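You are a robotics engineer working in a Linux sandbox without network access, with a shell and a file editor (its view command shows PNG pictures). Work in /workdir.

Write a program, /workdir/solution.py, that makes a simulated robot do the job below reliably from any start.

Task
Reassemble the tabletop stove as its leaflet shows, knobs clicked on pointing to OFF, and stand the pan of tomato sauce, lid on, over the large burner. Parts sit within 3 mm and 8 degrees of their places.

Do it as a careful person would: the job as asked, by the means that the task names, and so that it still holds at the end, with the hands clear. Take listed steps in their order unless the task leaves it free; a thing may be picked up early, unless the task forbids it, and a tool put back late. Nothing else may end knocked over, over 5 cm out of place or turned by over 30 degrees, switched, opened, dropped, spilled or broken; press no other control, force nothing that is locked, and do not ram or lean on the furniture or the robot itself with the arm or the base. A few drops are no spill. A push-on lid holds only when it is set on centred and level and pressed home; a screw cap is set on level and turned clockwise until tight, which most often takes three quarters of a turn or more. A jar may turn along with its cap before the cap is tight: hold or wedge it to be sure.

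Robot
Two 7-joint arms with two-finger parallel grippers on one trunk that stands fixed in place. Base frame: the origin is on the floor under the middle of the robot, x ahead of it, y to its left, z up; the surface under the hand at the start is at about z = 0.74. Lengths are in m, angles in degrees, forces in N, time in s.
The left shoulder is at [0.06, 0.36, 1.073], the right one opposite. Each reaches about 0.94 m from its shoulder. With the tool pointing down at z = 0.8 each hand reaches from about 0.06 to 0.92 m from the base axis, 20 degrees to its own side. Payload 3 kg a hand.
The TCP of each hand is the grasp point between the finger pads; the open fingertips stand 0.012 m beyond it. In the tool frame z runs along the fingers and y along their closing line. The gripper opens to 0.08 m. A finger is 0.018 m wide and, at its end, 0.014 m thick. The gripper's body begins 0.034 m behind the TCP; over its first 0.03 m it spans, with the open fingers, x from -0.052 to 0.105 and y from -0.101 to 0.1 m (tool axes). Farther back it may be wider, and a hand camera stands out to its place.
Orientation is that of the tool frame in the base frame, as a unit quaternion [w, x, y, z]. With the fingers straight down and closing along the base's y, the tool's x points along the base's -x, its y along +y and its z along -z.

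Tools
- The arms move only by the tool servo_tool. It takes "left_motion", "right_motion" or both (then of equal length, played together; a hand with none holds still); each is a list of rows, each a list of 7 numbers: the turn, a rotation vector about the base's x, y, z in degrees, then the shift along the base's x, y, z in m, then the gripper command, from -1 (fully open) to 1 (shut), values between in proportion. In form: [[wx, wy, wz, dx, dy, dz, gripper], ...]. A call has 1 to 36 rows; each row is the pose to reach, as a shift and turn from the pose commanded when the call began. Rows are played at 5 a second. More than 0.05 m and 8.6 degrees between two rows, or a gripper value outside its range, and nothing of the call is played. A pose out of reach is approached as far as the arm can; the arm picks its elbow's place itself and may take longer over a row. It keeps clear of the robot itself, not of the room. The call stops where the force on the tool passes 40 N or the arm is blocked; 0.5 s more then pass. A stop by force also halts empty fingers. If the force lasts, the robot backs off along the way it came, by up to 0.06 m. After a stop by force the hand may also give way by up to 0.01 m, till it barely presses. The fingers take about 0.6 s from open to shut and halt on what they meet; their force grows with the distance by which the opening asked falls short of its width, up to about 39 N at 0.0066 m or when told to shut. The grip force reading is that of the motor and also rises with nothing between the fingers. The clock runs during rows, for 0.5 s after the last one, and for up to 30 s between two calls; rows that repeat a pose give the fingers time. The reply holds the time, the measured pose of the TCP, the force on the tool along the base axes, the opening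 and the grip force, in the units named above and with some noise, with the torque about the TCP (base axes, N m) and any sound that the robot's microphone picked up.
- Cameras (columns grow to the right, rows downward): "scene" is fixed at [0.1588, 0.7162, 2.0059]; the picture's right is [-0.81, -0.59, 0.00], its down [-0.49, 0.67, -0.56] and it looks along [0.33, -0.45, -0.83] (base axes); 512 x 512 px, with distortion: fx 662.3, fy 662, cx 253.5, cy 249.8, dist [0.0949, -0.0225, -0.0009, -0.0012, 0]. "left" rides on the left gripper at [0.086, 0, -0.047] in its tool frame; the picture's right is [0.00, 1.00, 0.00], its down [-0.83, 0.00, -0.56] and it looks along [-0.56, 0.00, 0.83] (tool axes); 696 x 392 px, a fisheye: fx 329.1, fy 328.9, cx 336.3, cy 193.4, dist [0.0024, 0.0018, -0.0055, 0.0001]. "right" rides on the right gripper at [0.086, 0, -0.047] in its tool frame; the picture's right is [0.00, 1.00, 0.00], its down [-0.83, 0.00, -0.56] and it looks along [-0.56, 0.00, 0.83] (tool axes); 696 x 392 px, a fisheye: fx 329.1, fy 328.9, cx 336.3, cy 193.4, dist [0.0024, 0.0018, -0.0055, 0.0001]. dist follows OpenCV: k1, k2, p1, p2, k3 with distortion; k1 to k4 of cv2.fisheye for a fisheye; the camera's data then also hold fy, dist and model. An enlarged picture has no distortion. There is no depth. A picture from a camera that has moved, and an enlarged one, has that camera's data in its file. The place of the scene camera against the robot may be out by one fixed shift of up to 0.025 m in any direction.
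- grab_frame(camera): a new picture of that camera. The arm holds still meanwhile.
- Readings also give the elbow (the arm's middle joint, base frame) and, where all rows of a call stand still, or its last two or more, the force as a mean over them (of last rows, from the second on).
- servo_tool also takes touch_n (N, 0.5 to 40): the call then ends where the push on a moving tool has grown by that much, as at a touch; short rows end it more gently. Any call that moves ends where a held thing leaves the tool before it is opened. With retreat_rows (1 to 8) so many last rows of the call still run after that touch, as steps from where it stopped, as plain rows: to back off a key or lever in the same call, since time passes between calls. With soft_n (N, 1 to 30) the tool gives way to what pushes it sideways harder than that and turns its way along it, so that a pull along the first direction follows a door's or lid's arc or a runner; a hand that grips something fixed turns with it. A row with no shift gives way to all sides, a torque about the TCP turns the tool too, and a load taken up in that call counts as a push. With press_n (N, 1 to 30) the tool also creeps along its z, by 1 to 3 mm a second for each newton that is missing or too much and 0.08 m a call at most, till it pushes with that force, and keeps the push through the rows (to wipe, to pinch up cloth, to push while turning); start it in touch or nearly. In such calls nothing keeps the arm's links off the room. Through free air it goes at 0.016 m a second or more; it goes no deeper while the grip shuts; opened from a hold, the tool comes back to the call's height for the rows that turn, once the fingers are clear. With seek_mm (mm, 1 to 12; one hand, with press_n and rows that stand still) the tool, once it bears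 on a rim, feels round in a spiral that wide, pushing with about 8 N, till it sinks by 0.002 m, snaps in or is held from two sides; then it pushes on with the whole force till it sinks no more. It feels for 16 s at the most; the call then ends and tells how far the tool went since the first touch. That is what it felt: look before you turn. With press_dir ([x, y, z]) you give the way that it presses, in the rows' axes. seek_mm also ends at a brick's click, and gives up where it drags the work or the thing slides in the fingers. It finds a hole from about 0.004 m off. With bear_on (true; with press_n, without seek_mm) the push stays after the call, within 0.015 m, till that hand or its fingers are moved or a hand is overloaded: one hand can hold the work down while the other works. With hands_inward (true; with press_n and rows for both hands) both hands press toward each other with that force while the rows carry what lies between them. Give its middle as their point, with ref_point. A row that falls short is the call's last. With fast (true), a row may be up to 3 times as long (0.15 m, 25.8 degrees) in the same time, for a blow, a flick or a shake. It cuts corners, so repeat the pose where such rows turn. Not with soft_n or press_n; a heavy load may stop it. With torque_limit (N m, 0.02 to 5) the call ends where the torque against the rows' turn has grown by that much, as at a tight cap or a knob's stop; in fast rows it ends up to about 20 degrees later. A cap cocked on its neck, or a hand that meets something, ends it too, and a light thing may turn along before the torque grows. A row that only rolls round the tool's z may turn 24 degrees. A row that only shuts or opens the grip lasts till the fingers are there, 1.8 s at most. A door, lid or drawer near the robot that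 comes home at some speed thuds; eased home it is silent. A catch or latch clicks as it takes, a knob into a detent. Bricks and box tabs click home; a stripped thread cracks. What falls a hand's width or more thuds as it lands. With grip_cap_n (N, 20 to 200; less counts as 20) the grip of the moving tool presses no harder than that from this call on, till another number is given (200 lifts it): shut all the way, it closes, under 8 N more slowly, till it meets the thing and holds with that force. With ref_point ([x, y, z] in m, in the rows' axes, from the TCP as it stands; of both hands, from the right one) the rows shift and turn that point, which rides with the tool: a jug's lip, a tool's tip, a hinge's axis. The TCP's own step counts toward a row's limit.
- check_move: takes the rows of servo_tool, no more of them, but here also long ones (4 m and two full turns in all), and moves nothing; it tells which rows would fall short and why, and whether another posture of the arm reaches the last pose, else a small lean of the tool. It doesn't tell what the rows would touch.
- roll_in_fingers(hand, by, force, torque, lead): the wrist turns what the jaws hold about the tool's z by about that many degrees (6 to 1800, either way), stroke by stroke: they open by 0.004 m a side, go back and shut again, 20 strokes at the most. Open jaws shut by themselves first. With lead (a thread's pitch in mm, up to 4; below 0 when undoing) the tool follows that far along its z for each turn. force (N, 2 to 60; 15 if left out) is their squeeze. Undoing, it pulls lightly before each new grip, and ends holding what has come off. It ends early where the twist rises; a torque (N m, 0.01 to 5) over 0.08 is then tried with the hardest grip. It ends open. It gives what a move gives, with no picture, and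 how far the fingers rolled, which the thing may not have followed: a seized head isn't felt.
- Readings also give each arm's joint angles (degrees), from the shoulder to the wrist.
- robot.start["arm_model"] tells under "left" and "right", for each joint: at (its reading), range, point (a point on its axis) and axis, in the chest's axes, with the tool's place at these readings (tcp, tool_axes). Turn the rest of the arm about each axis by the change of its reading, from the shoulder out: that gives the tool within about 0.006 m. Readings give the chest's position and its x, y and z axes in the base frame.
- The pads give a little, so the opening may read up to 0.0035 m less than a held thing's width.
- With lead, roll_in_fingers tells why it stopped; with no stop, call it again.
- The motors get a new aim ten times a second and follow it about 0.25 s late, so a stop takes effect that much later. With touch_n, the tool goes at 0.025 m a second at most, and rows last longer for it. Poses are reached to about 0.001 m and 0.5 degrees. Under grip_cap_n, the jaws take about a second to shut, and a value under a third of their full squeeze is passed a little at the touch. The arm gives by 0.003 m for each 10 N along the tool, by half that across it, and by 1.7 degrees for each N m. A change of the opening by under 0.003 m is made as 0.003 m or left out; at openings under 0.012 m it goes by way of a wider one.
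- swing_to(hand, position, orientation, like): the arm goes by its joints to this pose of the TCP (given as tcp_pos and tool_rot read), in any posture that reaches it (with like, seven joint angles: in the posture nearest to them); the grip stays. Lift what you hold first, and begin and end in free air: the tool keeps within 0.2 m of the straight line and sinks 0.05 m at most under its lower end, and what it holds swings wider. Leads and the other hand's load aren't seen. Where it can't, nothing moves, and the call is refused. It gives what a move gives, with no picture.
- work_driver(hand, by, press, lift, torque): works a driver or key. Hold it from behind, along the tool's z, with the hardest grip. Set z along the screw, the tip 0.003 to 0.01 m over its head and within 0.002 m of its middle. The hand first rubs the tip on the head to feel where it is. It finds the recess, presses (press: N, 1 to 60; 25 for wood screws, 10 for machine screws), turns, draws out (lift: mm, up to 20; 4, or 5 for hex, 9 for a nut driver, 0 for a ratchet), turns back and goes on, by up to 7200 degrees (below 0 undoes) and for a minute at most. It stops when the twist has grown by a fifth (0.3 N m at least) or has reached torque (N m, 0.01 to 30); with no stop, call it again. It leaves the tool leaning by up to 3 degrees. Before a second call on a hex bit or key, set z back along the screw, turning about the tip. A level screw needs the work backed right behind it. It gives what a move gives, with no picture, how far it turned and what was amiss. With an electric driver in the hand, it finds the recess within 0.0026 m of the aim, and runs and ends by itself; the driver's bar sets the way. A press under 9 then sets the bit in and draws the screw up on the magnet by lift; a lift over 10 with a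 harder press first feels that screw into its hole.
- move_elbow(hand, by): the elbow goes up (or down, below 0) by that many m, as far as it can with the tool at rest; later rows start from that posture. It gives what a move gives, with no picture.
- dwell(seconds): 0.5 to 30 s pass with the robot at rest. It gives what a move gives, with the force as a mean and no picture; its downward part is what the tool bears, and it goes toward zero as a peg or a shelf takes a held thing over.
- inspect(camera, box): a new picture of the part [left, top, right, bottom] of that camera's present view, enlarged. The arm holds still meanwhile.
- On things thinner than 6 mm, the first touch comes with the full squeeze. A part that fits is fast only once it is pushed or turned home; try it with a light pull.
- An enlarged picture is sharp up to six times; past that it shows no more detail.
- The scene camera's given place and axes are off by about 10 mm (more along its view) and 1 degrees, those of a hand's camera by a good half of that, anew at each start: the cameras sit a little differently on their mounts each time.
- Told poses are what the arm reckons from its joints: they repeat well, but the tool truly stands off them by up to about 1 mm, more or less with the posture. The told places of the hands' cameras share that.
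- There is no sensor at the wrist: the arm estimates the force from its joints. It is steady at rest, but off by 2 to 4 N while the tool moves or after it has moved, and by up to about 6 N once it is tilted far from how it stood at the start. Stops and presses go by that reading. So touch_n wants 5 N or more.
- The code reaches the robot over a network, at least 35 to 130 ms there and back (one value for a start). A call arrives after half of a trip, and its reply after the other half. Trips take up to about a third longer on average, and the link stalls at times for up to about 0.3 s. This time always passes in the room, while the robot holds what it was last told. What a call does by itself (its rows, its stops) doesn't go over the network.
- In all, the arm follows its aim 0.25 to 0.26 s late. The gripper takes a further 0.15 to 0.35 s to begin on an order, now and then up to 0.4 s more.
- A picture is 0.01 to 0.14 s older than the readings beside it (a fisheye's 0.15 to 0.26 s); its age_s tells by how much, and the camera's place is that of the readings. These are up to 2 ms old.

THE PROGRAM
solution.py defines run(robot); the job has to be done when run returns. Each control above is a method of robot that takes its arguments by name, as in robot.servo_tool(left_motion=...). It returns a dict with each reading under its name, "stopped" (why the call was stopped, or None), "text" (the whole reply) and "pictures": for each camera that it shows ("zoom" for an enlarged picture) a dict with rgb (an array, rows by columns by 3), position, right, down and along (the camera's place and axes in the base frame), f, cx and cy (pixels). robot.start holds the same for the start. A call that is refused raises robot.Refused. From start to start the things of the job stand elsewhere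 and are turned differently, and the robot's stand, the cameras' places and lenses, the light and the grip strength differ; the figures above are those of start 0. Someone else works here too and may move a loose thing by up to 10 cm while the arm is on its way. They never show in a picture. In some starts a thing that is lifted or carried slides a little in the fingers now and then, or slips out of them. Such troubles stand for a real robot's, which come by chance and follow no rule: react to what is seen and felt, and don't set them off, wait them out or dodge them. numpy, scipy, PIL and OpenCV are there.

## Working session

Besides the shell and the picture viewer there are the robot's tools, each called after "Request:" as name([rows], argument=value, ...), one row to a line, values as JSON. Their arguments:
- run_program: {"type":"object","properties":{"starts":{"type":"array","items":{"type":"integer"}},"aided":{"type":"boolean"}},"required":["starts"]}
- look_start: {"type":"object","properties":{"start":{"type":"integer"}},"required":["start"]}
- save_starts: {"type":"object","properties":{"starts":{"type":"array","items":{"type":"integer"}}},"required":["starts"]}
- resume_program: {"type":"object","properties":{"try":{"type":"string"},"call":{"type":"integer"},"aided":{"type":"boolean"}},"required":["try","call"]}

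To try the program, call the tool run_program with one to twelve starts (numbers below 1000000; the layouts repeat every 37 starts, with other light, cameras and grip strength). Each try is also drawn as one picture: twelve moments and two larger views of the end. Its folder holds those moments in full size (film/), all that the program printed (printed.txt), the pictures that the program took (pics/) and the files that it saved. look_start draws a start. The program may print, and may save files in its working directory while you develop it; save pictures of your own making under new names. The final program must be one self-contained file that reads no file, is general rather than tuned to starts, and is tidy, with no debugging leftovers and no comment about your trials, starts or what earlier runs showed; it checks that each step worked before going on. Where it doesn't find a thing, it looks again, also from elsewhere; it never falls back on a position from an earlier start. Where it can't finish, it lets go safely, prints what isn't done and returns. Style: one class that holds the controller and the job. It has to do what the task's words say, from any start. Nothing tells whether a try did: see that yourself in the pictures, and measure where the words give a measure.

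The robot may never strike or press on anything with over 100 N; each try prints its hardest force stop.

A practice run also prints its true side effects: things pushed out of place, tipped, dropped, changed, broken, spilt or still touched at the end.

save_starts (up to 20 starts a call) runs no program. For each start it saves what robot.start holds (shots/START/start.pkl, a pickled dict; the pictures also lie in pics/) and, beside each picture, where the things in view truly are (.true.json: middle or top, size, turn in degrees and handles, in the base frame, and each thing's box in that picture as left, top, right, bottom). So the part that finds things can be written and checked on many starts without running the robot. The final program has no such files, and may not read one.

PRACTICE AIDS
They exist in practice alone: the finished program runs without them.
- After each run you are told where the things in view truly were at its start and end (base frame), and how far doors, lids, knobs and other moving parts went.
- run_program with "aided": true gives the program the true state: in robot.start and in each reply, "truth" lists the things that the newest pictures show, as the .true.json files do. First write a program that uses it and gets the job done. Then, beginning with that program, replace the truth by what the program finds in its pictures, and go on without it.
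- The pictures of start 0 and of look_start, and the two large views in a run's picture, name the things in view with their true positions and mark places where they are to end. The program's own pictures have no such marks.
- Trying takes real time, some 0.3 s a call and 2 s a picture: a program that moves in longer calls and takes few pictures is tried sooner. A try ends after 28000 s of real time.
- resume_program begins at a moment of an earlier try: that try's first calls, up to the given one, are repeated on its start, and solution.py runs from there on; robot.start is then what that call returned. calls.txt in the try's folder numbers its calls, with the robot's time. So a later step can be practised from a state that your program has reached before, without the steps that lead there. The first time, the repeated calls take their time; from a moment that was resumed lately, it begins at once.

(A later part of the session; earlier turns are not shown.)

Request:
run_program(starts=[101,102,103,104,105,106], aided=true)

```text
start 101: the program ran to its end; ended at 3449 s after 927 calls; force stops 0; side effects: none; picture: runs/017_start101/film.png
truly, at the start (base frame, m): tabletop stove middle [0.594, -0.126, 0.779], turned -84.0 degrees; mixer tube middle [0.8, 0.097, 0.755], turned -54.0 degrees; large burner crown middle [0.723, 0.339, 0.749], turned -82.0 degrees; large flame cap middle [0.773, -0.135, 0.745], turned -95.0 degrees; pan stand middle [0.61, 0.198, 0.766], turned -86.0 degrees; mixer tube middle [0.781, 0.055, 0.755], turned -64.0 degrees; medium burner crown middle [0.925, 0.33, 0.749], turned -159.0 degrees; medium flame cap middle [0.768, -0.226, 0.745], turned -89.0 degrees; pan stand middle [0.834, 0.199, 0.766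], turned -82.0 degrees; mixer tube middle [0.807, 0.005, 0.755], turned -98.0 degrees; small burner crown middle [0.824, 0.358, 0.749], turned -43.0 degrees; small flame cap middle [0.819, -0.313, 0.745], turned -85.0 degrees; pan stand middle [0.591, 0.401, 0.766], turned -74.0 degrees; small sauce pan middle [0.817, -0.507, 0.763], turned -91.0 degrees; pan lid middle [0.677, -0.45, 0.759], turned -90.0 degrees; control knob middle [0.533, -0.393, 0.752], turned -72.0 degrees
truly, at the end (base frame, m): tabletop stove middle [0.594, -0.126, 0.779], turned -84.0 degrees; mixer tube middle [0.622, -0.124, 0.809], turned -58.0 degrees; large burner crown middle [0.605, 0.02, 0.815], turned -84.0 degrees; large flame cap middle [0.609, 0.021, 0.826], turned -89.0 degrees; pan stand middle [0.61, 0.198, 0.766], turned -86.0 degrees; medium burner crown middle [0.618, -0.124, 0.815], turned -85.0 degrees; medium flame cap middle [0.421, -0.181, 0.745], turned -108.0 degrees; pan stand middle [0.904, 0.179, 0.766], turned -81.0 degrees; mixer tube middle [0.637, -0.267, 0.809], turned -142.0 degrees; small burner crown middle [0.632, -0.268, 0.815], turned -82.0 degrees; small flame cap middle [0.42, -0.36, 0.745], turned -85.0 degrees; pan stand middle [0.591, 0.401, 0.766], turned -74.0 degrees; small sauce pan middle [0.817, -0.507, 0.763], turned -91.0 degrees; pan lid middle [0.677, -0.45, 0.759], turned -90.0 degrees; control knob middle [0.533, -0.393, 0.752], turned -72.0 degrees; control knob middle [0.474, -0.438, 0.752], turned -93.0 degrees
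Setback: something has been moved.
Setback: the large crown slipped out of the fingers.
Setback: the medium crown slipped out of the fingers.
Setback: the medium crown slipped out of the fingers.
Setback: the medium crown slipped out of the fingers.
Setback: the medium crown slipped out of the fingers.
Setback: the medium crown slipped out of the fingers.
Setback: the medium cap slipped out of the fingers.
Setback: cannot find the medium crown.
Setback: cannot find the tube and the medium crown.
Setback: cannot find the medium crown.
Setback: cannot find the medium crown.
Setback: cannot find the medium crown.
Setback: cannot find the medium crown.
Setback: there is no way to carry the tube.
Setback: there is no way to carry the tube.
Setback: there is no way to carry the tube.
Setback: there is no way to carry the tube.
Not done. Still to be fitted: tube, medium crown, medium cap, small cap, knob, knob, knob, stand, stand, stand, pan, lid.

start 102: the program ran to its end; ended at 4502 s after 1130 calls; force stops 0; side effects: none; picture: runs/017_start102/film.png
truly, at the start (base frame, m): tabletop stove middle [0.63, -0.098, 0.779], turned -87.0 degrees; mixer tube middle [0.837, -0.015, 0.755], turned -64.0 degrees; large burner crown middle [0.724, 0.284, 0.749], turned -94.0 degrees; large flame cap middle [0.801, -0.089, 0.745], turned -76.0 degrees; pan stand middle [0.564, 0.215, 0.766], turned -85.0 degrees; mixer tube middle [0.773, 0.042, 0.755], turned -97.0 degrees; medium burner crown middle [0.868, 0.335, 0.749], turned -140.0 degrees; medium flame cap middle [0.798, -0.179, 0.745], turned -93.0 degrees; pan stand middle [0.85, 0.203, 0.766], turned -90.0 degrees; mixer tube middle [0.773, 0.008, 0.755], turned -84.0 degrees; small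 burner crown middle [0.779, 0.361, 0.749], turned -18.0 degrees; small flame cap middle [0.816, -0.262, 0.745], turned -78.0 degrees; pan stand middle [0.566, 0.403, 0.766], turned -100.0 degrees; small sauce pan middle [0.877, -0.5, 0.762], turned -122.0 degrees; pan lid middle [0.677, -0.45, 0.759], turned -90.0 degrees; control knob middle [0.49, -0.359, 0.752], turned -102.0 degrees
truly, at the end (base frame, m): tabletop stove middle [0.63, -0.098, 0.779], turned -87.0 degrees; large burner crown middle [0.648, 0.047, 0.815], turned -88.0 degrees; large flame cap middle [0.801, -0.089, 0.745], turned -76.0 degrees; pan stand middle [0.564, 0.215, 0.766], turned -85.0 degrees; mixer tube middle [0.652, 0.047, 0.809], turned -94.0 degrees; medium burner crown middle [0.655, -0.097, 0.815], turned -86.0 degrees; medium flame cap middle [0.798, -0.179, 0.745], turned -93.0 degrees; pan stand middle [0.85, 0.203, 0.766], turned -90.0 degrees; mixer tube middle [0.659, -0.097, 0.809], turned -83.0 degrees; small burner crown middle [0.659, -0.241, 0.815], turned -87.0 degrees; small flame cap middle [0.66, -0.238, 0.828], turned -64.0 degrees; pan stand middle [0.566, 0.403, 0.766], turned -100.0 degrees; small sauce pan middle [0.877, -0.5, 0.762], turned -122.0 degrees; pan lid middle [0.677, -0.45, 0.759], turned -90.0 degrees; control knob middle [0.49, -0.359, 0.752], turned -102.0 degrees; control knob middle [0.529, -0.428, 0.752], turned -90.0 degrees
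Setback: the tube slipped out of the fingers.
Setback: the small cap slipped out of the fingers.
Setback: cannot find the tube and the small crown.
Setback: cannot find the small crown.
Setback: cannot find the small crown.
Setback: cannot find the small crown.
Setback: cannot find the small crown.
Setback: cannot find the small crown.
Setback: cannot find the small crown.
Setback: cannot find the small crown.
Setback: cannot find the small crown.
Setback: cannot find the small crown.
Setback: cannot find the small crown.
Setback: cannot find the small crown.
Setback: cannot find the small crown.
Not done. Still to be fitted: tube, small crown, large cap, medium cap, small cap, knob, knob, knob, stand, stand, stand, pan, lid.

start 103: the program ran to its end; ended at 1407 s after 499 calls; force stops 0; side effects: none; picture: runs/017_start103/film.png
truly, at the start (base frame, m): tabletop stove middle [0.646, -0.116, 0.779], turned -90.0 degrees; mixer tube middle [0.779, 0.121, 0.755], turned -94.0 degrees; large burner crown middle [0.726, 0.343, 0.749], turned -70.0 degrees; large flame cap middle [0.807, -0.145, 0.745], turned -87.0 degrees; pan stand middle [0.599, 0.206, 0.766], turned -79.0 degrees; mixer tube middle [0.781, 0.062, 0.755], turned -88.0 degrees; medium burner crown middle [0.931, 0.305, 0.749], turned -135.0 degrees; medium flame cap middle [0.798, -0.237, 0.745], turned -95.0 degrees; pan stand middle [0.76, 0.215, 0.766], turned -94.0 degrees; mixer tube middle [0.785, -0.032, 0.755], turned -68.0 degrees; small burner crown middle [0.737, 0.429, 0.749], turned -7.0 degrees; small flame cap middle [0.79, -0.316, 0.745], turned -90.0 degrees; pan stand middle [0.577, 0.396, 0.766], turned -116.0 degrees; small sauce pan middle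 [0.861, -0.497, 0.762], turned -101.0 degrees; pan lid middle [0.674, -0.449, 0.759], turned -92.0 degrees; control knob middle [0.504, -0.392, 0.752], turned -113.0 degrees
truly, at the end (base frame, m): tabletop stove middle [0.646, -0.116, 0.779], turned -90.0 degrees; mixer tube middle [0.674, 0.029, 0.809], turned -94.0 degrees; large burner crown middle [0.669, 0.028, 0.815], turned -90.0 degrees; large flame cap middle [0.807, -0.145, 0.745], turned -87.0 degrees; pan stand middle [0.599, 0.206, 0.766], turned -79.0 degrees; mixer tube middle [0.675, -0.116, 0.809], turned -87.0 degrees; medium burner crown middle [0.67, -0.116, 0.815], turned -90.0 degrees; medium flame cap middle [0.798, -0.237, 0.745], turned -95.0 degrees; pan stand middle [0.76, 0.215, 0.766], turned -94.0 degrees; small burner crown middle [0.671, -0.261, 0.815], turned -89.0 degrees; small flame cap middle [0.676, -0.261, 0.826], turned -108.0 degrees; pan stand middle [0.577, 0.396, 0.766], turned -116.0 degrees; small sauce pan middle [0.861, -0.497, 0.762], turned -101.0 degrees; pan lid middle [0.674, -0.449, 0.759], turned -92.0 degrees; control knob middle [0.504, -0.392, 0.752], turned -113.0 degrees; control knob middle [0.437, -0.412, 0.752], turned -149.0 degrees
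Setback: the large crown slipped out of the fingers.
Setback: the small crown slipped out of the fingers.
Setback: the small cap slipped out of the fingers.
Setback: something has been moved.
Setback: there is no way to carry the small cap.
Setback: there is no way to carry the small cap.
Setback: there is no way to carry the small cap.
Setback: there is no way to carry the small cap.
Setback: there is no way to carry the small cap.
Setback: there is no way to carry the small cap.
Setback: there is no way to carry the small cap.
Setback: there is no way to carry the small cap.
Setback: there is no way to carry the small cap.
Setback: there is no way to carry the small cap.
Setback: there is no way to carry the small cap.
Setback: there is no way to carry the small cap.
Not done. Still to be fitted: large cap, medium cap, small cap, knob, knob, knob, stand, stand, stand, pan, lid.

start 104: the program ran to its end; ended at 1315 s after 393 calls; force stops 0; side effects: none; picture: runs/017_start104/film.png
truly, at the start (base frame, m): tabletop stove middle [0.602, -0.093, 0.779], turned -91.0 degrees; mixer tube middle [0.835, 0.045, 0.755], turned -121.0 degrees; large burner crown middle [0.655, 0.358, 0.749], turned -33.0 degrees; large flame cap middle [0.788, -0.116, 0.745], turned -105.0 degrees; pan stand middle [0.525, 0.218, 0.766], turned -100.0 degrees; mixer tube middle [0.752, -0.011, 0.755], turned -109.0 degrees; medium burner crown middle [0.787, 0.341, 0.749], turned -112.0 degrees; medium flame cap middle [0.781, -0.228, 0.745], turned -96.0 degrees; pan stand middle [0.79, 0.207, 0.766], turned -91.0 degrees; mixer tube middle [0.81, -0.035, 0.755], turned -106.0 degrees; small burner crown middle [0.894, 0.323, 0.749], turned -27.0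 degrees; small flame cap middle [0.749, -0.319, 0.745], turned -94.0 degrees; pan stand middle [0.509, 0.398, 0.766], turned -84.0 degrees; small sauce pan middle [0.826, -0.507, 0.762], turned -91.0 degrees; pan lid middle [0.672, -0.474, 0.759], turned -91.0 degrees; control knob middle [0.49, -0.355, 0.752], turned -46.0 degrees
truly, at the end (base frame, m): tabletop stove middle [0.602, -0.093, 0.779], turned -91.0 degrees; mixer tube middle [0.63, -0.094, 0.809], turned -110.0 degrees; large burner crown middle [0.655, 0.358, 0.749], turned -33.0 degrees; large flame cap middle [0.788, -0.116, 0.745], turned -105.0 degrees; pan stand middle [0.525, 0.218, 0.766], turned -100.0 degrees; mixer tube middle [0.627, -0.239, 0.809], turned -110.0 degrees; medium burner crown middle [0.626, -0.094, 0.815], turned -91.0 degrees; medium flame cap middle [0.781, -0.228, 0.745], turned -96.0 degrees; pan stand middle [0.79, 0.207, 0.766], turned -91.0 degrees; mixer tube middle [0.633, 0.051, 0.809], turned -117.0 degrees; small burner crown middle [0.894, 0.323, 0.749], turned -27.0 degrees; small flame cap middle [0.749, -0.319, 0.745], turned -94.0 degrees; pan stand middle [0.509, 0.398, 0.766], turned -84.0 degrees; small sauce pan middle [0.826, -0.507, 0.762], turned -91.0 degrees; pan lid middle [0.672, -0.474, 0.759], turned -91.0 degrees; control knob middle [0.49, -0.355, 0.752], turned -46.0 degrees
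Setback: the tube slipped out of the fingers.
Setback: the medium crown slipped out of the fingers.
Setback: there is no way to carry the medium crown.
Setback: there is no way to carry the medium crown.
Setback: there is no way to carry the medium crown.
Setback: there is no way to carry the medium crown.
Setback: there is no way to carry the medium crown.
Setback: there is no way to carry the medium crown.
Setback: there is no way to carry the medium crown.
Setback: there is no way to carry the medium crown.
Setback: there is no way to carry the medium crown.
Setback: there is no way to carry the medium crown.
Setback: there is no way to carry the medium crown.
Setback: there is no way to carry the medium crown.
Setback: there is no way to carry the medium crown.
Not done. Still to be fitted: large crown, medium crown, small crown, large cap, medium cap, small cap, knob, knob, knob, stand, stand, stand, pan, lid.

start 105: the program ran to its end; ended at 1565 s after 719 calls; force stops 0; side effects: none; picture: runs/017_start105/film.png
truly, at the start (base frame, m): tabletop stove middle [0.636, -0.1, 0.779], turned -94.0 degrees; mixer tube middle [0.837, 0.064, 0.755], turned -88.0 degrees; large burner crown middle [0.665, 0.376, 0.749], turned -105.0 degrees; large flame cap middle [0.817, -0.124, 0.745], turned -87.0 degrees; pan stand middle [0.606, 0.205, 0.766], turned -88.0 degrees; mixer tube middle [0.833, -0.017, 0.755], turned -78.0 degrees; medium burner crown middle [0.88, 0.338, 0.749], turned -115.0 degrees; medium flame cap middle [0.8, -0.213, 0.745], turned -86.0 degrees; pan stand middle [0.756, 0.219, 0.766], turned -85.0 degrees; mixer tube middle [0.78, -0.042, 0.755], turned -80.0 degrees; small burner crown middle [0.802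, 0.432, 0.749], turned -30.0 degrees; small flame cap middle [0.822, -0.291, 0.745], turned -79.0 degrees; pan stand middle [0.515, 0.385, 0.766], turned -88.0 degrees; small sauce pan middle [0.898, -0.489, 0.762], turned -112.0 degrees; pan lid middle [0.685, -0.468, 0.759], turned -92.0 degrees; control knob middle [0.45, -0.33, 0.752], turned -96.0 degrees
truly, at the end (base frame, m): tabletop stove middle [0.636, -0.1, 0.779], turned -94.0 degrees; large burner crown middle [0.668, 0.043, 0.815], turned -93.0 degrees; large flame cap middle [0.673, 0.042, 0.826], turned -70.0 degrees; pan stand middle [0.654, -0.246, 0.816], turned -94.0 degrees; medium burner crown middle [0.66, -0.101, 0.815], turned -94.0 degrees; medium flame cap middle [0.665, -0.101, 0.826], turned -85.0 degrees; pan stand middle [0.673, 0.043, 0.816], turned -94.0 degrees; small burner crown middle [0.649, -0.246, 0.815], turned -94.0 degrees; small flame cap middle [0.654, -0.246, 0.826], turned -81.0 degrees; pan stand middle [0.665, -0.102, 0.816], turned -94.0 degrees; small sauce pan middle [0.658, 0.095, 0.864], turned 106.0 degrees; pan lid middle [0.673, 0.043, 0.9], turned -83.0 degrees; control knob middle [0.571, 0.05, 0.805], turned -94.0 degrees; control knob middle [0.562, -0.095, 0.805], turned -94.0 degrees; control knob middle [0.553, -0.24, 0.805], turned -94.0 degrees; jar lid middle [0.57, 0.603, 0.747], turned -90.0 degrees
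Setback: the large crown slipped out of the fingers.
Setback: the small crown slipped out of the fingers.
Setback: the medium cap slipped out of the fingers.
Setback: the small cap slipped out of the fingers.
Setback: the small cap slipped out of the fingers.
Setback: the stand slipped out of the fingers.
Setback: the lid slipped out of the fingers.
Setback: the lid slipped out of the fingers.
Setback: the lid slipped out of the fingers.
Setback: the lid slipped out of the fingers.
The stove is assembled and the lidded pan stands on it.

start 106: the program ran to its end; ended at 3005 s after 846 calls; force stops 0; side effects: none; picture: runs/017_start106/film.png
truly, at the start (base frame, m): tabletop stove middle [0.645, -0.125, 0.779], turned -89.0 degrees; mixer tube middle [0.804, 0.065, 0.755], turned -84.0 degrees; large burner crown middle [0.707, 0.382, 0.749], turned -101.0 degrees; large flame cap middle [0.81, -0.135, 0.745], turned -90.0 degrees; pan stand middle [0.553, 0.193, 0.766], turned -88.0 degrees; mixer tube middle [0.827, 0.035, 0.755], turned -89.0 degrees; medium burner crown middle [0.918, 0.272, 0.749], turned -157.0 degrees; medium flame cap middle [0.804, -0.238, 0.745], turned -91.0 degrees; pan stand middle [0.719, 0.2, 0.766], turned -84.0 degrees; mixer tube middle [0.791, -0.018, 0.755], turned -125.0 degrees; small burner crown middle [0.822, 0.396, 0.749], turned -5.0 degrees; small flame cap middle [0.793, -0.314, 0.745], turned -93.0 degrees; pan stand middle [0.537, 0.374, 0.766], turned -71.0 degrees; small sauce pan middle [0.893, -0.523, 0.762], turned -99.0 degrees; pan lid middle [0.683, -0.471, 0.759], turned -83.0 degrees; control knob middle [0.434, -0.263, 0.752], turned -39.0 degrees
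truly, at the end (base frame, m): tabletop stove middle [0.645, -0.125, 0.779], turned -89.0 degrees; mixer tube middle [0.671, 0.02, 0.809], turned -82.0 degrees; large burner crown middle [0.667, 0.021, 0.815], turned -90.0 degrees; large flame cap middle [0.42, 0.18, 0.745], turned -90.0 degrees; pan stand middle [0.553, 0.193, 0.766], turned -88.0 degrees; medium burner crown middle [0.669, -0.124, 0.815], turned -89.0 degrees; medium flame cap middle [0.675, -0.125, 0.826], turned -101.0 degrees; pan stand middle [0.719, 0.2, 0.766], turned -84.0 degrees; small burner crown middle [0.67, -0.27, 0.815], turned -89.0 degrees; small flame cap middle [0.675, -0.271, 0.826], turned -102.0 degrees; pan stand middle [0.537, 0.374, 0.766], turned -71.0 degrees; small sauce pan middle [0.893, -0.523, 0.762], turned -99.0 degrees; pan lid middle [0.683, -0.471, 0.759], turned -83.0 degrees; control knob middle [0.434, -0.263, 0.752], turned -39.0 degrees; control knob middle [0.491, -0.485, 0.752], turned -102.0 degrees; control knob middle [0.513, -0.4, 0.752], turned -57.0 degrees
Setback: the large crown slipped out of the fingers.
Setback: the medium crown slipped out of the fingers.
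Setback: the small crown slipped out of the fingers.
Setback: the small crown slipped out of the fingers.
Setback: the medium cap slipped out of the fingers.
Setback: something has been moved.
Setback: cannot find the medium crown.
Setback: cannot find the medium crown.
Setback: cannot find the medium crown.
Setback: cannot find the medium crown.
Setback: there is no way to carry the medium cap.
Setback: cannot find the medium crown.
Setback: there is no way to carry the medium crown.
Setback: there is no way to carry the medium crown.
Setback: there is no way to carry the medium crown.
Setback: there is no way to carry the medium crown.
Not done. Still to be fitted: tube, medium crown, large cap, medium cap, knob, knob, knob, stand, stand, stand, pan, lid.
```

```bash
cd /workdir; ls; wc -l src/*; ls runs | tail -20; cat dev/build.sh
```

```text
bak
dev
pics
runs
shots
solution.py
src
start0
view
  280 src/a_geometry.py
  188 src/b_vision.py
   74 src/c_room.py
  182 src/d_find.py
  154 src/e_plan.py
  715 src/f_job.py
 1593 total
015_start8
015_start9
016_start11
016_start12
016_start13
016_start14
016_start15
016_start16
016_start17
016_start18
016_start20
016_start21
016_start24
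016_start6
017_start101
017_start102
017_start103
017_start104
017_start105
017_start106
#!/bin/bash
cd /workdir
if [ "$1" = clean ]; then cat src/[a-z]_*.py | grep -v '# dbg$' > solution.py; else cat src/[a-z]_*.py dev/logwrap.py > solution.py; fi
if [ "$1" = drop ]; then echo "DROPS = dict($2)" >> solution.py; fi
python3 -c "import ast;ast.parse(open('solution.py').read())"; wc -l solution.py
```

```bash
cd /workdir; cat src/f_job.py
```

```text
# ---------------------------------------------------------------- the job

PARKED = {"left": (0.55, 0.58, 1.07), "right": (0.55, -0.56, 1.07)}
PLAIN_JOINTS = [0, 0, 0, 120, 0, 60, 0]
LOOKOUTS = {"right": [(0.5, -0.12), (0.76, -0.12), (0.73, -0.4), (0.44, -0.42)],
            "left": [(0.46, 0.3), (0.74, 0.38), (0.76, 0.1)]}
LOOKOUT_HEIGHT = 0.99
# Views of the stove for the left hand: y of the point looked at, distance, and the hand's yaw and pitch.
STOVE_VIEWS = ((-0.07, 0.22, -20, 0), (0.12, 0.2, 30, 20), (0.07, 0.22, 55, 0),
               (0.12, 0.2, -100, 0), (0.0, 0.22, -190, 12), (0.07, 0.32, -110, 0))
# Shifts in mm along the hand's x and y, and turns, with which to try a part that catches on a rim.
NUDGES = ((0, 0, 0), (0, 0, 0), (0.7, 0, 2), (-0.7, 0, -2), (0, 0.7, -2), (0, -0.7, 2), (1, 1, 0), (-1, -1, 0), (1, -1, 0), (-1, 1, 0))
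OPEN = 0.08
KIT = [*["tube"] * 3, *(f"{size} {name}" for name in ("crown", "cap") for size in SIZES), *["knob"] * 3, *["stand"] * 3, "pan", "lid"]
HANDLE_BEARING = 110  # of the pan on the stove, as the leaflet draws it
PAN_SEAT = 52  # mm over the stove's top
STOPOVER_COST = 1.0
TRIES = 14  # how many moves a step may take
ARM_GIVE = 0.3 * MM  # for each newton


class Trouble(Exception):
    """A step did not work out."""


def on_table(part):
    return part.pose is not None and part.pose[2, 3] < TABLE + 4 * MM and tilt_of(part.pose) < 4


def astray(part):
    """Tell whether a loose part lies askew or on top of something."""
    return part.pose is not None and not (part.place or on_table(part) or part.kind == "pan")


def target_of(place):
    return place.base.pose @ place.pose


def unfilled(steps):
    """The empty places of the first step that has any."""
    return next((empty for step in steps if (empty := [place for place in step if not place.part])), [])


class StoveJob:
    """Drives the two arms through the steps of the leaflet."""

    def __init__(self, robot):
        self.robot = robot
        self.readings = dict(robot.start)
        self.grip = {hand: OPEN for hand in HANDS}
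        self.mount = {hand: MOUNT for hand in HANDS}
        self.stove = Record(kind="stove", pose=None, place=None)
        self.parts = [Record(kind=kind, pose=None, place=None) for kind in KIT]
        self.clutter = np.zeros(MAP_SHAPE)
        self.hand = "right"
        self.held = None
        self.mishap = None  # where a part may lie that has fallen or does not sit right
        self.sounds = ""
        self.surveyed = False
        self.setbacks = 0

    # ------------------------------------------------------------ moving the working hand

    def pose(self, hand=None):
        hand = hand or self.hand
        w, x, y, z = self.readings[f"{hand}_tool_rot"]
        pose = frame(*self.readings[f"{hand}_tcp_pos"])
        pose[:3, :3] = Rotation.from_quat([x, y, z, w]).as_matrix() * [-1, 1, -1]
        return pose

    def gap(self):
        return self.readings[f"{self.hand}_finger_gap"]

    def use(self, hand):
        """Go on with this empty hand, once the other is parked and its own shoulder is not wound up."""
        other = HANDS[hand == "left"]
        if norm(self.pose(other)[:3, 3] - PARKED[other]) > 0.02:
            self.hand = other
            self.travel(frame(*PARKED[other]))
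        self.hand = hand
        if abs(self.readings[f"{hand}_joint angles"][2]) > 60:
            self.travel(frame(*LOOKOUTS[hand][0], 1.08))
            log("unwind", self.readings[f"{hand}_joint angles"])  # dbg
            self.readings.update(self.call(self.robot.swing_to, hand=hand, position=self.readings[f"{hand}_tcp_pos"],
                                           orientation=self.readings[f"{hand}_tool_rot"], like=PLAIN_JOINTS))
            log("    to", self.readings[f"{hand}_joint angles"])  # dbg

    def call(self, control, **arguments):
        try:
            return control(**arguments)
        except self.robot.Refused as refusal:
            raise Trouble(f"the robot refused: {refusal}") from refusal

    def play(self, poses, **guards):
        """Play one row for each pose, and feel whether a held part is still there. Gives why the rows were stopped."""
        start = self.pose()
        command = float(np.clip(1 - 2 * self.grip[self.hand] / OPEN, -1, 1))
        turns = Rotation.from_matrix(poses[:, :3, :3] @ start[:3, :3].T).as_rotvec(degrees=True)
        rows = [[*row, command] for row in np.c_[turns, poses[:, :3, 3] - start[:3, 3]].tolist()]
        reply = self.call(self.robot.servo_tool, **{f"{self.hand}_motion": rows}, **guards)
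        self.readings.update(reply)
        self.sounds += str(reply.get("heard", ""))
        if reply["stopped"] or reply.get("heard"): log("   !", str(reply["stopped"]).split(": ")[-1][:45], reply.get("heard"))  # dbg
        if self.held and (self.gap() < self.held.gap - 3 * MM or "left the tool" in str(reply["stopped"])):
            lost, self.held = self.held, None
            before, after = start @ lost.pose, self.pose() @ lost.pose
            self.mishap = after[:3, 3] + np.clip((before - after)[:3, 3], -0.05, 0.05)
            raise Trouble(f"the {lost.part.kind} slipped out of the fingers")
        return reply["stopped"]

    def follow(self, leg, pace=1.0, rest=0):
        """Move through a run of stances, easing in and out, then rest for some rows."""
        slack = posture(self.hand, frame_of(leg)).slack
        if slack.min() < min(LEAST_SLACK, slack[0] - 0.1):
            raise Trouble(f"the {self.hand} arm cannot reach where it should go")
        steps = np.diff(leg, axis=0)
        rows = np.maximum(norm(steps[:, :3], axis=1) / 0.045, norm(steps[:, 3:], axis=1) / 7) * 1.3 / pace
        rows = np.r_[0, np.cumsum(rows + 1e-9)]
        for start, end in pairwise(np.linspace(0, rows[-1], int(rows[-1] // 30) + 2)):
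            time = np.linspace(0, 1, int(end - start) + 2)[1:]
            reached = start + (end - start) * np.r_[time - 0.3 * np.sin(2 * np.pi * time) / (2 * np.pi), np.ones(rest)]
            stances = np.column_stack([np.interp(reached, rows, column) for column in leg.T])
            stopped = self.play(frame_of(stances))
            miss = twist_of(inv(frame_of(stances[-1])) @ self.pose())
            if norm(miss[:3]) > 3 * MM: log("   miss", (miss[:3] / MM).round(1), np.degrees(miss[3:]).round(1))  # dbg
            if max(norm(miss[:3]) / (5 * MM), norm(miss[3:]) / np.radians(3)) > (1 if stopped else 3):
                raise Trouble(f"the {self.hand} arm was held up on its way")

    def move(self, pose, pace=1.0, rest=0):
        """Move straight to a pose nearby."""
        start, goal = stance_of(self.pose()), stance_of(pose)
        goal[3] = start[3] + wrap(goal[3] - start[3])
        self.follow(np.array([start, goal]), pace, rest)

    def travel(self, pose, pace=1.0, rest=0):
        """Bring the hand, with what it holds, to a pose by a way that is clear."""
        points = skin(hand_shape(max(self.gap(), self.grip[self.hand])), 6 * MM)
        if self.held:
            points = load_points(self.held.part.kind, self.held.pose, self.gap())
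        ends = [stance_for(self.hand, end) for end in (self.pose(), pose)]
        route = best_route(self.hand, *ends, self.obstacles(), points)
        legs = [leg for leg in route.legs if abs(leg[-1] - leg[0]).max() > 3 * MM] or route.legs[-1:]
        for leg in legs:
            self.follow(leg, pace, rest if leg is legs[-1] else 0)

    def lower(self, pose, step, touch, press=0.0):
        """Sink to a pose, lining up over it first, and press that far past it for a moment.

        A touch ends the move. Gives how far above the pose the hand has stayed.
        """
        up = way_out(pose)
        start, goal, way = stance_of(self.pose()), stance_of(pose), np.r_[up, 0, 0, 0]
        free = self.readings[f"{self.hand}_contact_force"][2]  # dbg
        goal[3] = start[3] + wrap(goal[3] - start[3])
        height = (start - goal) @ way
        count = int(np.clip((height + press) / step + 1, 3, 34))
        stances = goal + np.outer(np.r_[np.linspace(height, -press, count + 1)[1:], -press], way)
        stances[0] += (start - goal - height * way) / 2
        touched = self.play(frame_of(stances), touch_n=touch)
        short = (self.pose() - pose)[:3, 3] @ up
        log("   short", round(short / MM, 1), "off", ((self.pose() - pose)[:2, 3] / MM).round(1), "push", round(self.readings[f"{self.hand}_contact_force"][2] - free, 1))  # dbg
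        if not touched and short + press > 2 * MM:
            self.play(np.tile(raised(self.pose(), short + press - 0.5 * MM, up), (2, 1, 1)))
        return short

    def set_grip(self, gap):
        self.grip[self.hand] = gap
        self.play(np.tile(self.pose(), (3, 1, 1)))

    def scene(self, *without):
        """The shapes and poses of all things that stand somewhere."""
        return [(SHAPES[thing.kind], thing.pose) for thing in [self.stove, *self.parts]
                if thing.pose is not None and not any(thing is other for other in without)]

    def around(self, point, *without):
        """The things that may hide a point from a camera nearby."""
        return [(solids, pose) for solids, pose in self.scene(*without) if solids is STOVE or norm(pose[:3, 3] - point) < 0.22]

    def obstacles(self, *without):
        return relief(self.scene(*without), self.clutter)

    # ------------------------------------------------------------ looking

    def look(self, points=None):
        """A picture from the hand's camera: its whole view, or enlarged round some points."""
        hand, pose = self.hand, self.pose()
        if points is None:
            picture = self.call(self.robot.grab_frame, camera=hand)["pictures"][hand]
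        else:
            whole = view_of(self.robot.start["pictures"][hand], pose, self.mount[hand], 0)
            size = np.array(whole.image.shape[1::-1])
            pixels = np.clip(project(whole, points), 0, size)
            half = int(np.clip(np.ptp(pixels, axis=0).max() / 2 + 15, 58, size[1] // 2))
            middle = np.clip((pixels.min(0) + pixels.max(0)) / 2, half, size - half).astype(int)
            box = np.r_[middle - half, middle + half].tolist()
            picture = self.call(self.robot.inspect, camera=hand, box=box)["pictures"]["zoom"]
        return view_of(picture, pose, self.mount[hand], self.gap())

    def facing(self, point, distance, yaw, pitch=0.0):
        """The pose of the hand whose camera looks straight at a point."""
        turned = frame(yaw=yaw, pitch=pitch)
        return frame(*point - apply(turned @ self.mount[self.hand], np.array([0, 0, distance]))) @ turned

    def look_from(self, pose):
        self.grip[self.hand] = OPEN
        self.travel(pose, rest=2)
        return self.look()

    def views_round(self, point):
        """Views of a spot and what lies round it, from three sides."""
        self.grip[self.hand] = OPEN
        poses = np.array([self.facing(point, 0.27, yaw, pitch) for yaw in range(-180, 180, 15) for pitch in (-15, 0, 20, 40)])
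        cost, yaws = effort(self.hand, poses, OPEN, self.obstacles())
        sights, views = (poses @ self.mount[self.hand])[:, :3, 2], []
        cost += tilt_of(poses) / 15
        if cost.min() == np.inf:
            raise Trouble(f"the {self.hand} camera cannot get near enough")
        for _ in range(3):
            best = (cost + abs(yaws - stance_for(self.hand, self.pose())[3]) / 100).argmin()
            self.travel(poses[best], rest=2)
            views.append(self.look(point + 0.16 * np.vstack([np.eye(3)[:2], -np.eye(3)[:2]])))
            cost += 30 * np.maximum(0.7 - norm(sights - sights[best], axis=1), 0)
        return views

    def lookouts(self, hand):
        """Poses from which a hand overlooks its side of the table; after each setback they are turned anew."""
        return [frame(*spot, LOOKOUT_HEIGHT, (0, 30, -30)[self.setbacks % 3]) for spot in LOOKOUTS[hand]]

    def calibrate(self):
        """Measure how the hand's camera sits on its mount, and where the stove is, from views of the stove."""
        side = 1 if self.hand == "left" else -1
        views, fits = [], []
        for y, distance, yaw, pitch in STOVE_VIEWS:
            point = apply(self.stove.pose, np.array([-0.01, side * y, 0]))
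            pose = self.facing(point, distance, side * yaw, pitch)
            if posture(self.hand, pose).slack > 0:
                self.travel(pose, rest=2)
                view = self.look(point + 0.12 * np.vstack([np.eye(3)[:2], -np.eye(3)[:2]]))
                found = fit_stove(view, self.stove.pose)
                if found.found > 0.55:
                    views.append(view)
                    fits.append(found)
        if len(views) < 4:
            raise Trouble(f"the {self.hand} camera cannot make out the stove")
        correction, pose, error = calibrate(views, fits)
        log(self.hand, "calibrated", show(pose), round(error, 2), [round(f.found, 2) for f in fits])  # dbg
        if error > 2:
            raise Trouble(f"the {self.hand} camera's views of the stove do not agree")
        self.mount[self.hand] = self.mount[self.hand] @ correction
        self.stove.pose = frame(*stance_of(pose)[:4])

    def survey(self):
        """Find the stove, the loose parts and whatever else is on the table."""
        views = []
        for hand in sorted(HANDS, key=lambda hand: hand != self.hand):
            self.use(hand)
            own = [self.look_from(pose) for pose in self.lookouts(hand)]
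            if all(mount is MOUNT for mount in self.mount.values()):
                self.stove.pose = spot_stove(own[0])
            if self.mount[hand] is MOUNT:
                self.calibrate()
            for view in own:
                view.camera = view.hand @ self.mount[hand]
            views += own
        for part in self.parts:
            if on_table(part):
                part.pose = None
        self.detect(views)
        self.clutter = clutter(views, self.scene())
        self.surveyed = True

    def missing(self):
        return [part for part in self.parts if part.pose is None and not (self.held and self.held.part is part)]

    def detect(self, views):
        """Look for the missing parts on the table."""
        known, candidates = self.scene(), []
        for kind in {part.kind for part in self.missing()}:
            for score, spot in hints(views, kind, known, 2 + KIT.count(kind)):
                near = best_views(views, np.r_[spot, TABLE + LOOKS[kind][1] * MM], known)
                if near:
                    found = settle(near, kind, frame(*spot, TABLE), known)
                    candidates.append(Record(kind=kind, pose=found.pose, found=found.found, score=score * found.found ** 2))
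        for candidate in sorted(candidates, key=lambda candidate: -candidate.score):
            wanted = [part for part in self.missing() if part.kind == candidate.kind]
            apart = all(norm(pose[:3, 3] - candidate.pose[:3, 3]) > 0.02 for _, pose in self.scene())
< truncated lines 289-433 >
...ts)  # dbg
        if found.points < 60:
            return
        if found.found < 0.35:
            raise Trouble(f"the place for the {place.kind} is not where it was")
        for part in self.parts:
            if part.place and base is self.stove:
                part.pose = found.pose @ inv(base.pose) @ part.pose
        base.pose = found.pose

    def hand_for(self, target):
        """The pose of the hand that has the held part at a target, and level as far as the hand may lean."""
        yaw, pitch = stance_of(target @ inv(self.held.pose))[3:5]
        turned = frame(yaw=yaw, pitch=np.clip(pitch, *self.held.pitches))
        return frame(*target[:3, 3] - apply(turned, self.held.pose[:3, 3])) @ turned

    def let_go(self):
        """Open the fingers a little and rise clear of what was between them."""
        if self.held:
            self.held.part.pose, self.held = self.pose() @ self.held.pose, None
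        self.set_grip(self.gap() + FINGER_PLAY)
        self.move(raised(self.pose(), 0.02, way_out(self.pose())), 0.2)
        self.move(raised(self.pose(), HOVER - 0.02), rest=2)

    def set_down(self, spot):
        """Stand the held part on a free spot and let go."""
        part = self.held.part
        self.travel(raised(self.hand_for(spot), 0.015), self.held.pace, rest=2)
        self.look_at_load()
        self.move(raised(self.hand_for(spot), 0.01), self.held.pace / 3)
        if self.lower(self.hand_for(spot), 1.5 * MM, 9, 1.5 * MM) > 7 * MM:
            self.clutter[footprints([(SHAPES[part.kind], spot)]) > 0] = CLUTTER_HEIGHT
            raise Trouble(f"something is in the way of the {part.kind}")
        self.let_go()
        part.pose = frame(*part.pose[:2, 3], spot[2, 3], stance_of(part.pose)[3])

    def slide_in(self, place):
        """Lower the held part into its place; if it catches on a rim, ease off and try beside it."""
        height = place.depth + 4 * MM
        for *shift, turn in NUDGES:
            goal = self.hand_for(target_of(place) @ frame(yaw=turn))
            goal[:2, 3] += unit(goal[:2, :2].T).T @ shift * MM
            if tilt_of(goal @ self.held.pose) > 5:
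                raise Trouble(f"the {place.kind} has swivelled between the fingers")
            self.move(raised(goal, height), 0.2)
            short = self.lower(goal, 1.5 * MM, 12, 1 * MM)
            if short < (3 if place.kind == "knob" else 1.4) * MM:
                return goal
            height = short + 2 * MM
            self.move(raised(self.pose(), 2 * MM), 0.2)
            self.look_at_load()
        raise Trouble(f"the {place.kind} does not go into its place")

    def click_on(self, goal):
        """Push the held knob home, no harder than it takes to hear it snap."""
        for force in (20, 26, 32):
            if "snap" not in self.sounds:
                self.lower(goal, 1.5 * MM, force, (force + 10) * ARM_GIVE)
        if "snap" not in self.sounds:
            raise Trouble("the knob does not click on")

    def put(self, place):
        """Set the held part into its place, let go, and count it as fitted if it is seen to sit right."""
        part, self.sounds = self.held.part, ""
        self.travel(raised(self.hand_for(target_of(place)), place.depth + 0.04), self.held.pace, rest=2)
        high = self.look_at_load(self.marks(place))
        self.measure_base(place, [high])
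        self.move(raised(self.hand_for(target_of(place)), place.depth + 0.008), self.held.pace / 3, rest=2)
        low = self.look_at_load(self.marks(place))
        if place.base is self.stove:  # any other base is mostly hidden by now
            self.measure_base(place, [high, low])
        goal = self.slide_in(place)
        if part.kind == "knob":
            self.click_on(goal)
        self.let_go()
        view = self.look(np.vstack([apply(part.pose, skin(SHAPES[part.kind], 0.02)), self.marks(place)]))
        if not self.sits_right(part, place, [view]):
            self.confirm(part, place)
        part.place, place.part = place, part

    def sits_right(self, part, place, views):
        """Measure where the views show a part, and tell whether that is in its place."""
        self.measure_base(place, views)
        target = target_of(place)
        found = fit(views, SHAPES[part.kind], target, SEATED, self.around(target[:3, 3], part))
        error = twist_of(inv(target) @ found.pose)
        log("   CHECK", part.kind, (error[:3] / MM).round(1), np.degrees(error[3:]).round(1), round(found.found, 2), found.points)  # dbg
        part.pose = found.pose
        return (found.found > 0.45 and norm(error[:3]) < 2.5 * MM and error[2] < 1.5 * MM
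                and norm(error[3:5]) < np.radians(3) and abs(error[5]) < np.radians(5))

    def confirm(self, part, place):
        """Make sure, from three sides, that a part sits in its place."""
        if not self.sits_right(part, place, self.views_round(part.pose[:3, 3])):
            self.lose(part)
            raise Trouble(f"the {part.kind} does not sit right")

    def push_pan(self, pan, plan):
        """Push the pan with shut fingers, and see where it has gone."""
        sweep, shift = inv(pan.pose) @ plan.poses, inv(pan.pose) @ plan.result
        log("push", show(pan.pose), "to", show(plan.result), round(plan.cost, 1))  # dbg
        self.approach(pan, plan.hand, plan.poses[0], 0)
        sweep = stance_for(self.hand, pan.pose @ sweep)
        if self.lower(frame_of(sweep[0]), 5 * MM, 9) > 3 * MM:
            raise Trouble("the hand met something on its way down to the pan")
        guess, pan.pose = pan.pose @ shift, None
        self.follow(sweep, 0.2)
        self.follow(np.array([sweep[-1], (sweep[-1] + sweep[-2]) / 2]), 0.2)
        self.move(raised(self.pose(), HOVER), 0.5, rest=2)
        found = settle([self.look()], "pan", guess, self.scene(), 0.02)
        log("   pushed", show(found.pose), "guess", show(guess), round(found.found, 2), found.points)  # dbg
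        if found.found < 0.4:
            raise Trouble("the pan is not where it should be")
        pan.pose = found.pose

    # ------------------------------------------------------------ the steps

    def leaflet(self):
        """The leaflet's steps one by one, each as the places that it fills.

        A place lies on a base and is known by marks on it; its part slides in over a depth.
        """
        def on_stove(kind, size, height, depth, yaw=0):
            x, marks = (SPINDLE_X, SPINDLES) if kind == "knob" else (BURNER_X, BURNERS)
            return Record(kind=kind, base=self.stove, marks=marks[size], depth=depth * MM, part=None,
                          pose=frame(x * MM, SIZES[size][1] * MM, height * MM, yaw))

        def on_part(kind, below, height, depth):
            return Record(kind=kind, base=below.part, marks=SHAPES[below.kind], depth=depth * MM, part=None, pose=frame(z=height * MM))

        yield (tubes := [on_stove("tube", size, 3.8, 12) for size in SIZES])
        crowns = [on_stove(f"{size} crown", size, 16, 18) for size in SIZES]
        for crown, tube in zip(crowns, tubes):
            crown.pose[:2, 3] = (crown.pose + inv(self.stove.pose) @ tube.part.pose)[:2, 3] / 2
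        yield crowns
        yield [on_part(f"{size} cap", crown, 15, 4) for size, crown in zip(SIZES, crowns)]
        yield [on_stove("knob", size, 2, 12) for size in SIZES]
        yield [on_stove("stand", size, 0.3, 5) for size in SIZES]
        yield [pan := on_stove("pan", "large", PAN_SEAT, 3, HANDLE_BEARING)]
        yield [on_part("lid", pan, 39.8, 5)]

    def free_spots(self, part, yaws, origin):
        """Where a part can stand for a while: on the table or, the pan, over the middle burner."""
        burners = [apply(self.stove.pose, np.array([BURNER_X, 0, PAN_SEAT]) * MM)] * (part.kind == "pan")
        return free_spots(part.kind, yaws, origin, self.obstacles(part), *burners)

    def clear_away(self, parts):
        """Carry the first of these parts that a hand can take to another spot on the table. Tells whether there was one."""
        for part in parts:
            maps, yaws = self.obstacles(part), stance_of(np.array([self.stove.pose, part.pose]))[:, 3]
            plans = [plan_carry(part.kind, part.pose, spot, maps, LITTLE_CARE) for spot in self.free_spots(part, yaws, part.pose)
                     if astray(part) or norm((spot - part.pose)[:2, 3]) > 0.05]
            plan = min(plans, key=lambda plan: plan.cost, default=Record(cost=np.inf))
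            log("clear", part.kind, show(part.pose), len(plans), round(plan.cost, 1))  # dbg
            if plan.cost < np.inf:
                log(f"{self.readings['time_s']:.0f}s", part.kind, show(part.pose), "->", "away", plan.hand, stance_of(plan.take)[3:].round(), stance_of(plan.put).round(3), round(plan.cost, 1))  # dbg
                self.carry(part, plan, None)
                return True
        return False

    def make_way(self, part):
        """Clear away a loose neighbour of a part that no hand can take."""
        distances = {norm((other.pose - part.pose)[:2, 3]): other for other in self.parts
                     if other is not part and not other.place and other.kind != "pan"}
        if not self.clear_away([distances[key] for key in sorted(distances) if key < 0.13]):
            raise Trouble(f"there is no way to carry the {part.kind}")

    def choose(self, places):
        """Which part to carry next, to which place (none for a stopover), and how."""
        parts = [part for part in self.parts if not part.place and any(part.kind == place.kind for place in places)]
        plans = np.full((len(parts), len(places)), Record(cost=np.inf))
        for i, part in enumerate(parts):
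            maps = self.obstacles(part)
            for j, place in enumerate(places):
                if place.kind == part.kind:
                    plans[i, j] = plan_carry(part.kind, part.pose, target_of(place), maps)
        cost = np.array([[min(plan.cost, 20) + 100 * (part.kind != place.kind) for plan, place in zip(row, places)]
                         for row, part in zip(plans, parts)])
        i, j = min(zip(*linear_sum_assignment(cost)), key=lambda at: cost[at] + (getattr(plans[at], "hand", None) != self.hand))
        part, place, plan = parts[i], places[j], plans[i, j]
        if plan.cost > 5:
            target = target_of(place)
            turns = (0, -15, -30) if part.kind == "pan" else (0, 45, -45) if "crown" in part.kind else (0,)
            spots = self.free_spots(part, np.add(turns, stance_of(target)[3]), part.pose)
            other = plan_stopover(part.kind, part.pose, target, spots, self.obstacles(part))
            if other.cost + STOPOVER_COST < plan.cost:
                place, plan = None, other
        if plan.cost < np.inf: log(f"{self.readings['time_s']:.0f}s", part.kind, show(part.pose), "->", "place" if place else "stopover", plan.hand, stance_of(plan.take)[3:].round(), stance_of(plan.put).round(3), round(plan.cost, 1))  # dbg
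        return part, place, plan

    def free_hand(self):
        """After a setback: stand whatever is still held on a free spot, and rise clear."""
        if self.held:
            part, maps = self.held.part, self.obstacles()
            spots = self.free_spots(part, stance_of(self.held.origin)[3] + np.arange(0, 360, 15), self.held.origin)
            cost, yaw = effort(self.hand, spots @ inv(self.held.pose), self.gap(), maps)
            cost += abs(yaw - stance_for(self.hand, self.pose())[3]) / 200 + norm(spots[:, :3, 3] - self.pose()[:3, 3], axis=1)
            self.move(raised(self.pose(), 0.02), 0.2)
            if cost.min(initial=np.inf) == np.inf:
                raise Trouble(f"there is nowhere to stand the {part.kind}")
            self.set_down(spots[cost.argmin()])
        elif self.pose()[2, 3] < LOOKOUT_HEIGHT - HOVER:
            self.let_go()

    def carry(self, part, plan, place):
        """Carry a part to a place, or to the plan's own target if there is none."""
        if place and part.kind == "pan":  # the pan will hide its burner
            self.use(plan.hand)
            self.travel(raised(plan.put, 0.02), rest=2)
            self.measure_base(place, [self.look(self.marks(place))])
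        if not self.take(part, plan):
            return
        if not place:
            self.set_down(plan.target @ plan.turn)
            return
        place.pose = place.pose @ plan.turn
        self.put(place)
        if part.kind == "lid":
            self.confirm(place.base, place.base.place)

    def advance(self, steps):
        """Make one move toward filling the places of the steps."""
        if not self.surveyed:
            self.survey()
        self.search()
        strays = sorted(filter(astray, self.parts), key=lambda part: -apply(part.pose, skin(SHAPES[part.kind], 0.02))[:, 2].max())
        if strays:
            if not self.clear_away(strays):
                self.make_way(strays[0])
            return
        places, pan = unfilled(steps), self.parts[KIT.index("pan")]
        if places[0].kind == "pan" and on_table(pan) and (plan := plan_push(pan.pose, self.obstacles(pan), self.obstacles())):
            self.push_pan(pan, plan)
            return
        part, place, plan = self.choose(places)
        if plan.cost < np.inf:
            self.carry(part, plan, place)
        else:
            self.make_way(part)

    def complete(self, steps):
        """Fill all the places of these steps, those of an earlier step first."""
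        troubled = False
        for _ in range(TRIES):
            try:
                if troubled:
                    self.free_hand()
                troubled = False
                self.advance(steps)
            except Trouble as trouble:
                log("TROUBLE", trouble)  # dbg
                print(f"Setback: {trouble}.")
                # A missing part explains a setback. Without one, the whole table is looked over again.
                self.surveyed &= bool(self.missing())
                self.setbacks, troubled = self.setbacks + 1, True
            if not unfilled(steps):
                return True
        return False

    def withdraw(self):
        """Let go of whatever is still held where it has something to stand on, and park the hand."""
        with suppress(Trouble):
            self.free_hand()
        with suppress(Trouble):
            if self.held:
                self.lower(raised(self.pose(), TABLE - (self.pose() @ self.held.pose)[2, 3]), 5 * MM, 9)
                self.let_go()
        with suppress(Trouble):
            self.travel(frame(*PARKED[self.hand]))

    def run(self):
        steps = []
        for step in self.leaflet():
            steps.append(step)
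            if not self.complete(steps):
                break
        self.withdraw()
        left = [part.kind for part in self.parts if not part.place]
        print(f"Not done. Still to be fitted: {', '.join(left)}." if left else "The stove is assembled and the lidded pan stands on it.")


def run(robot):
    StoveJob(robot).run()
```

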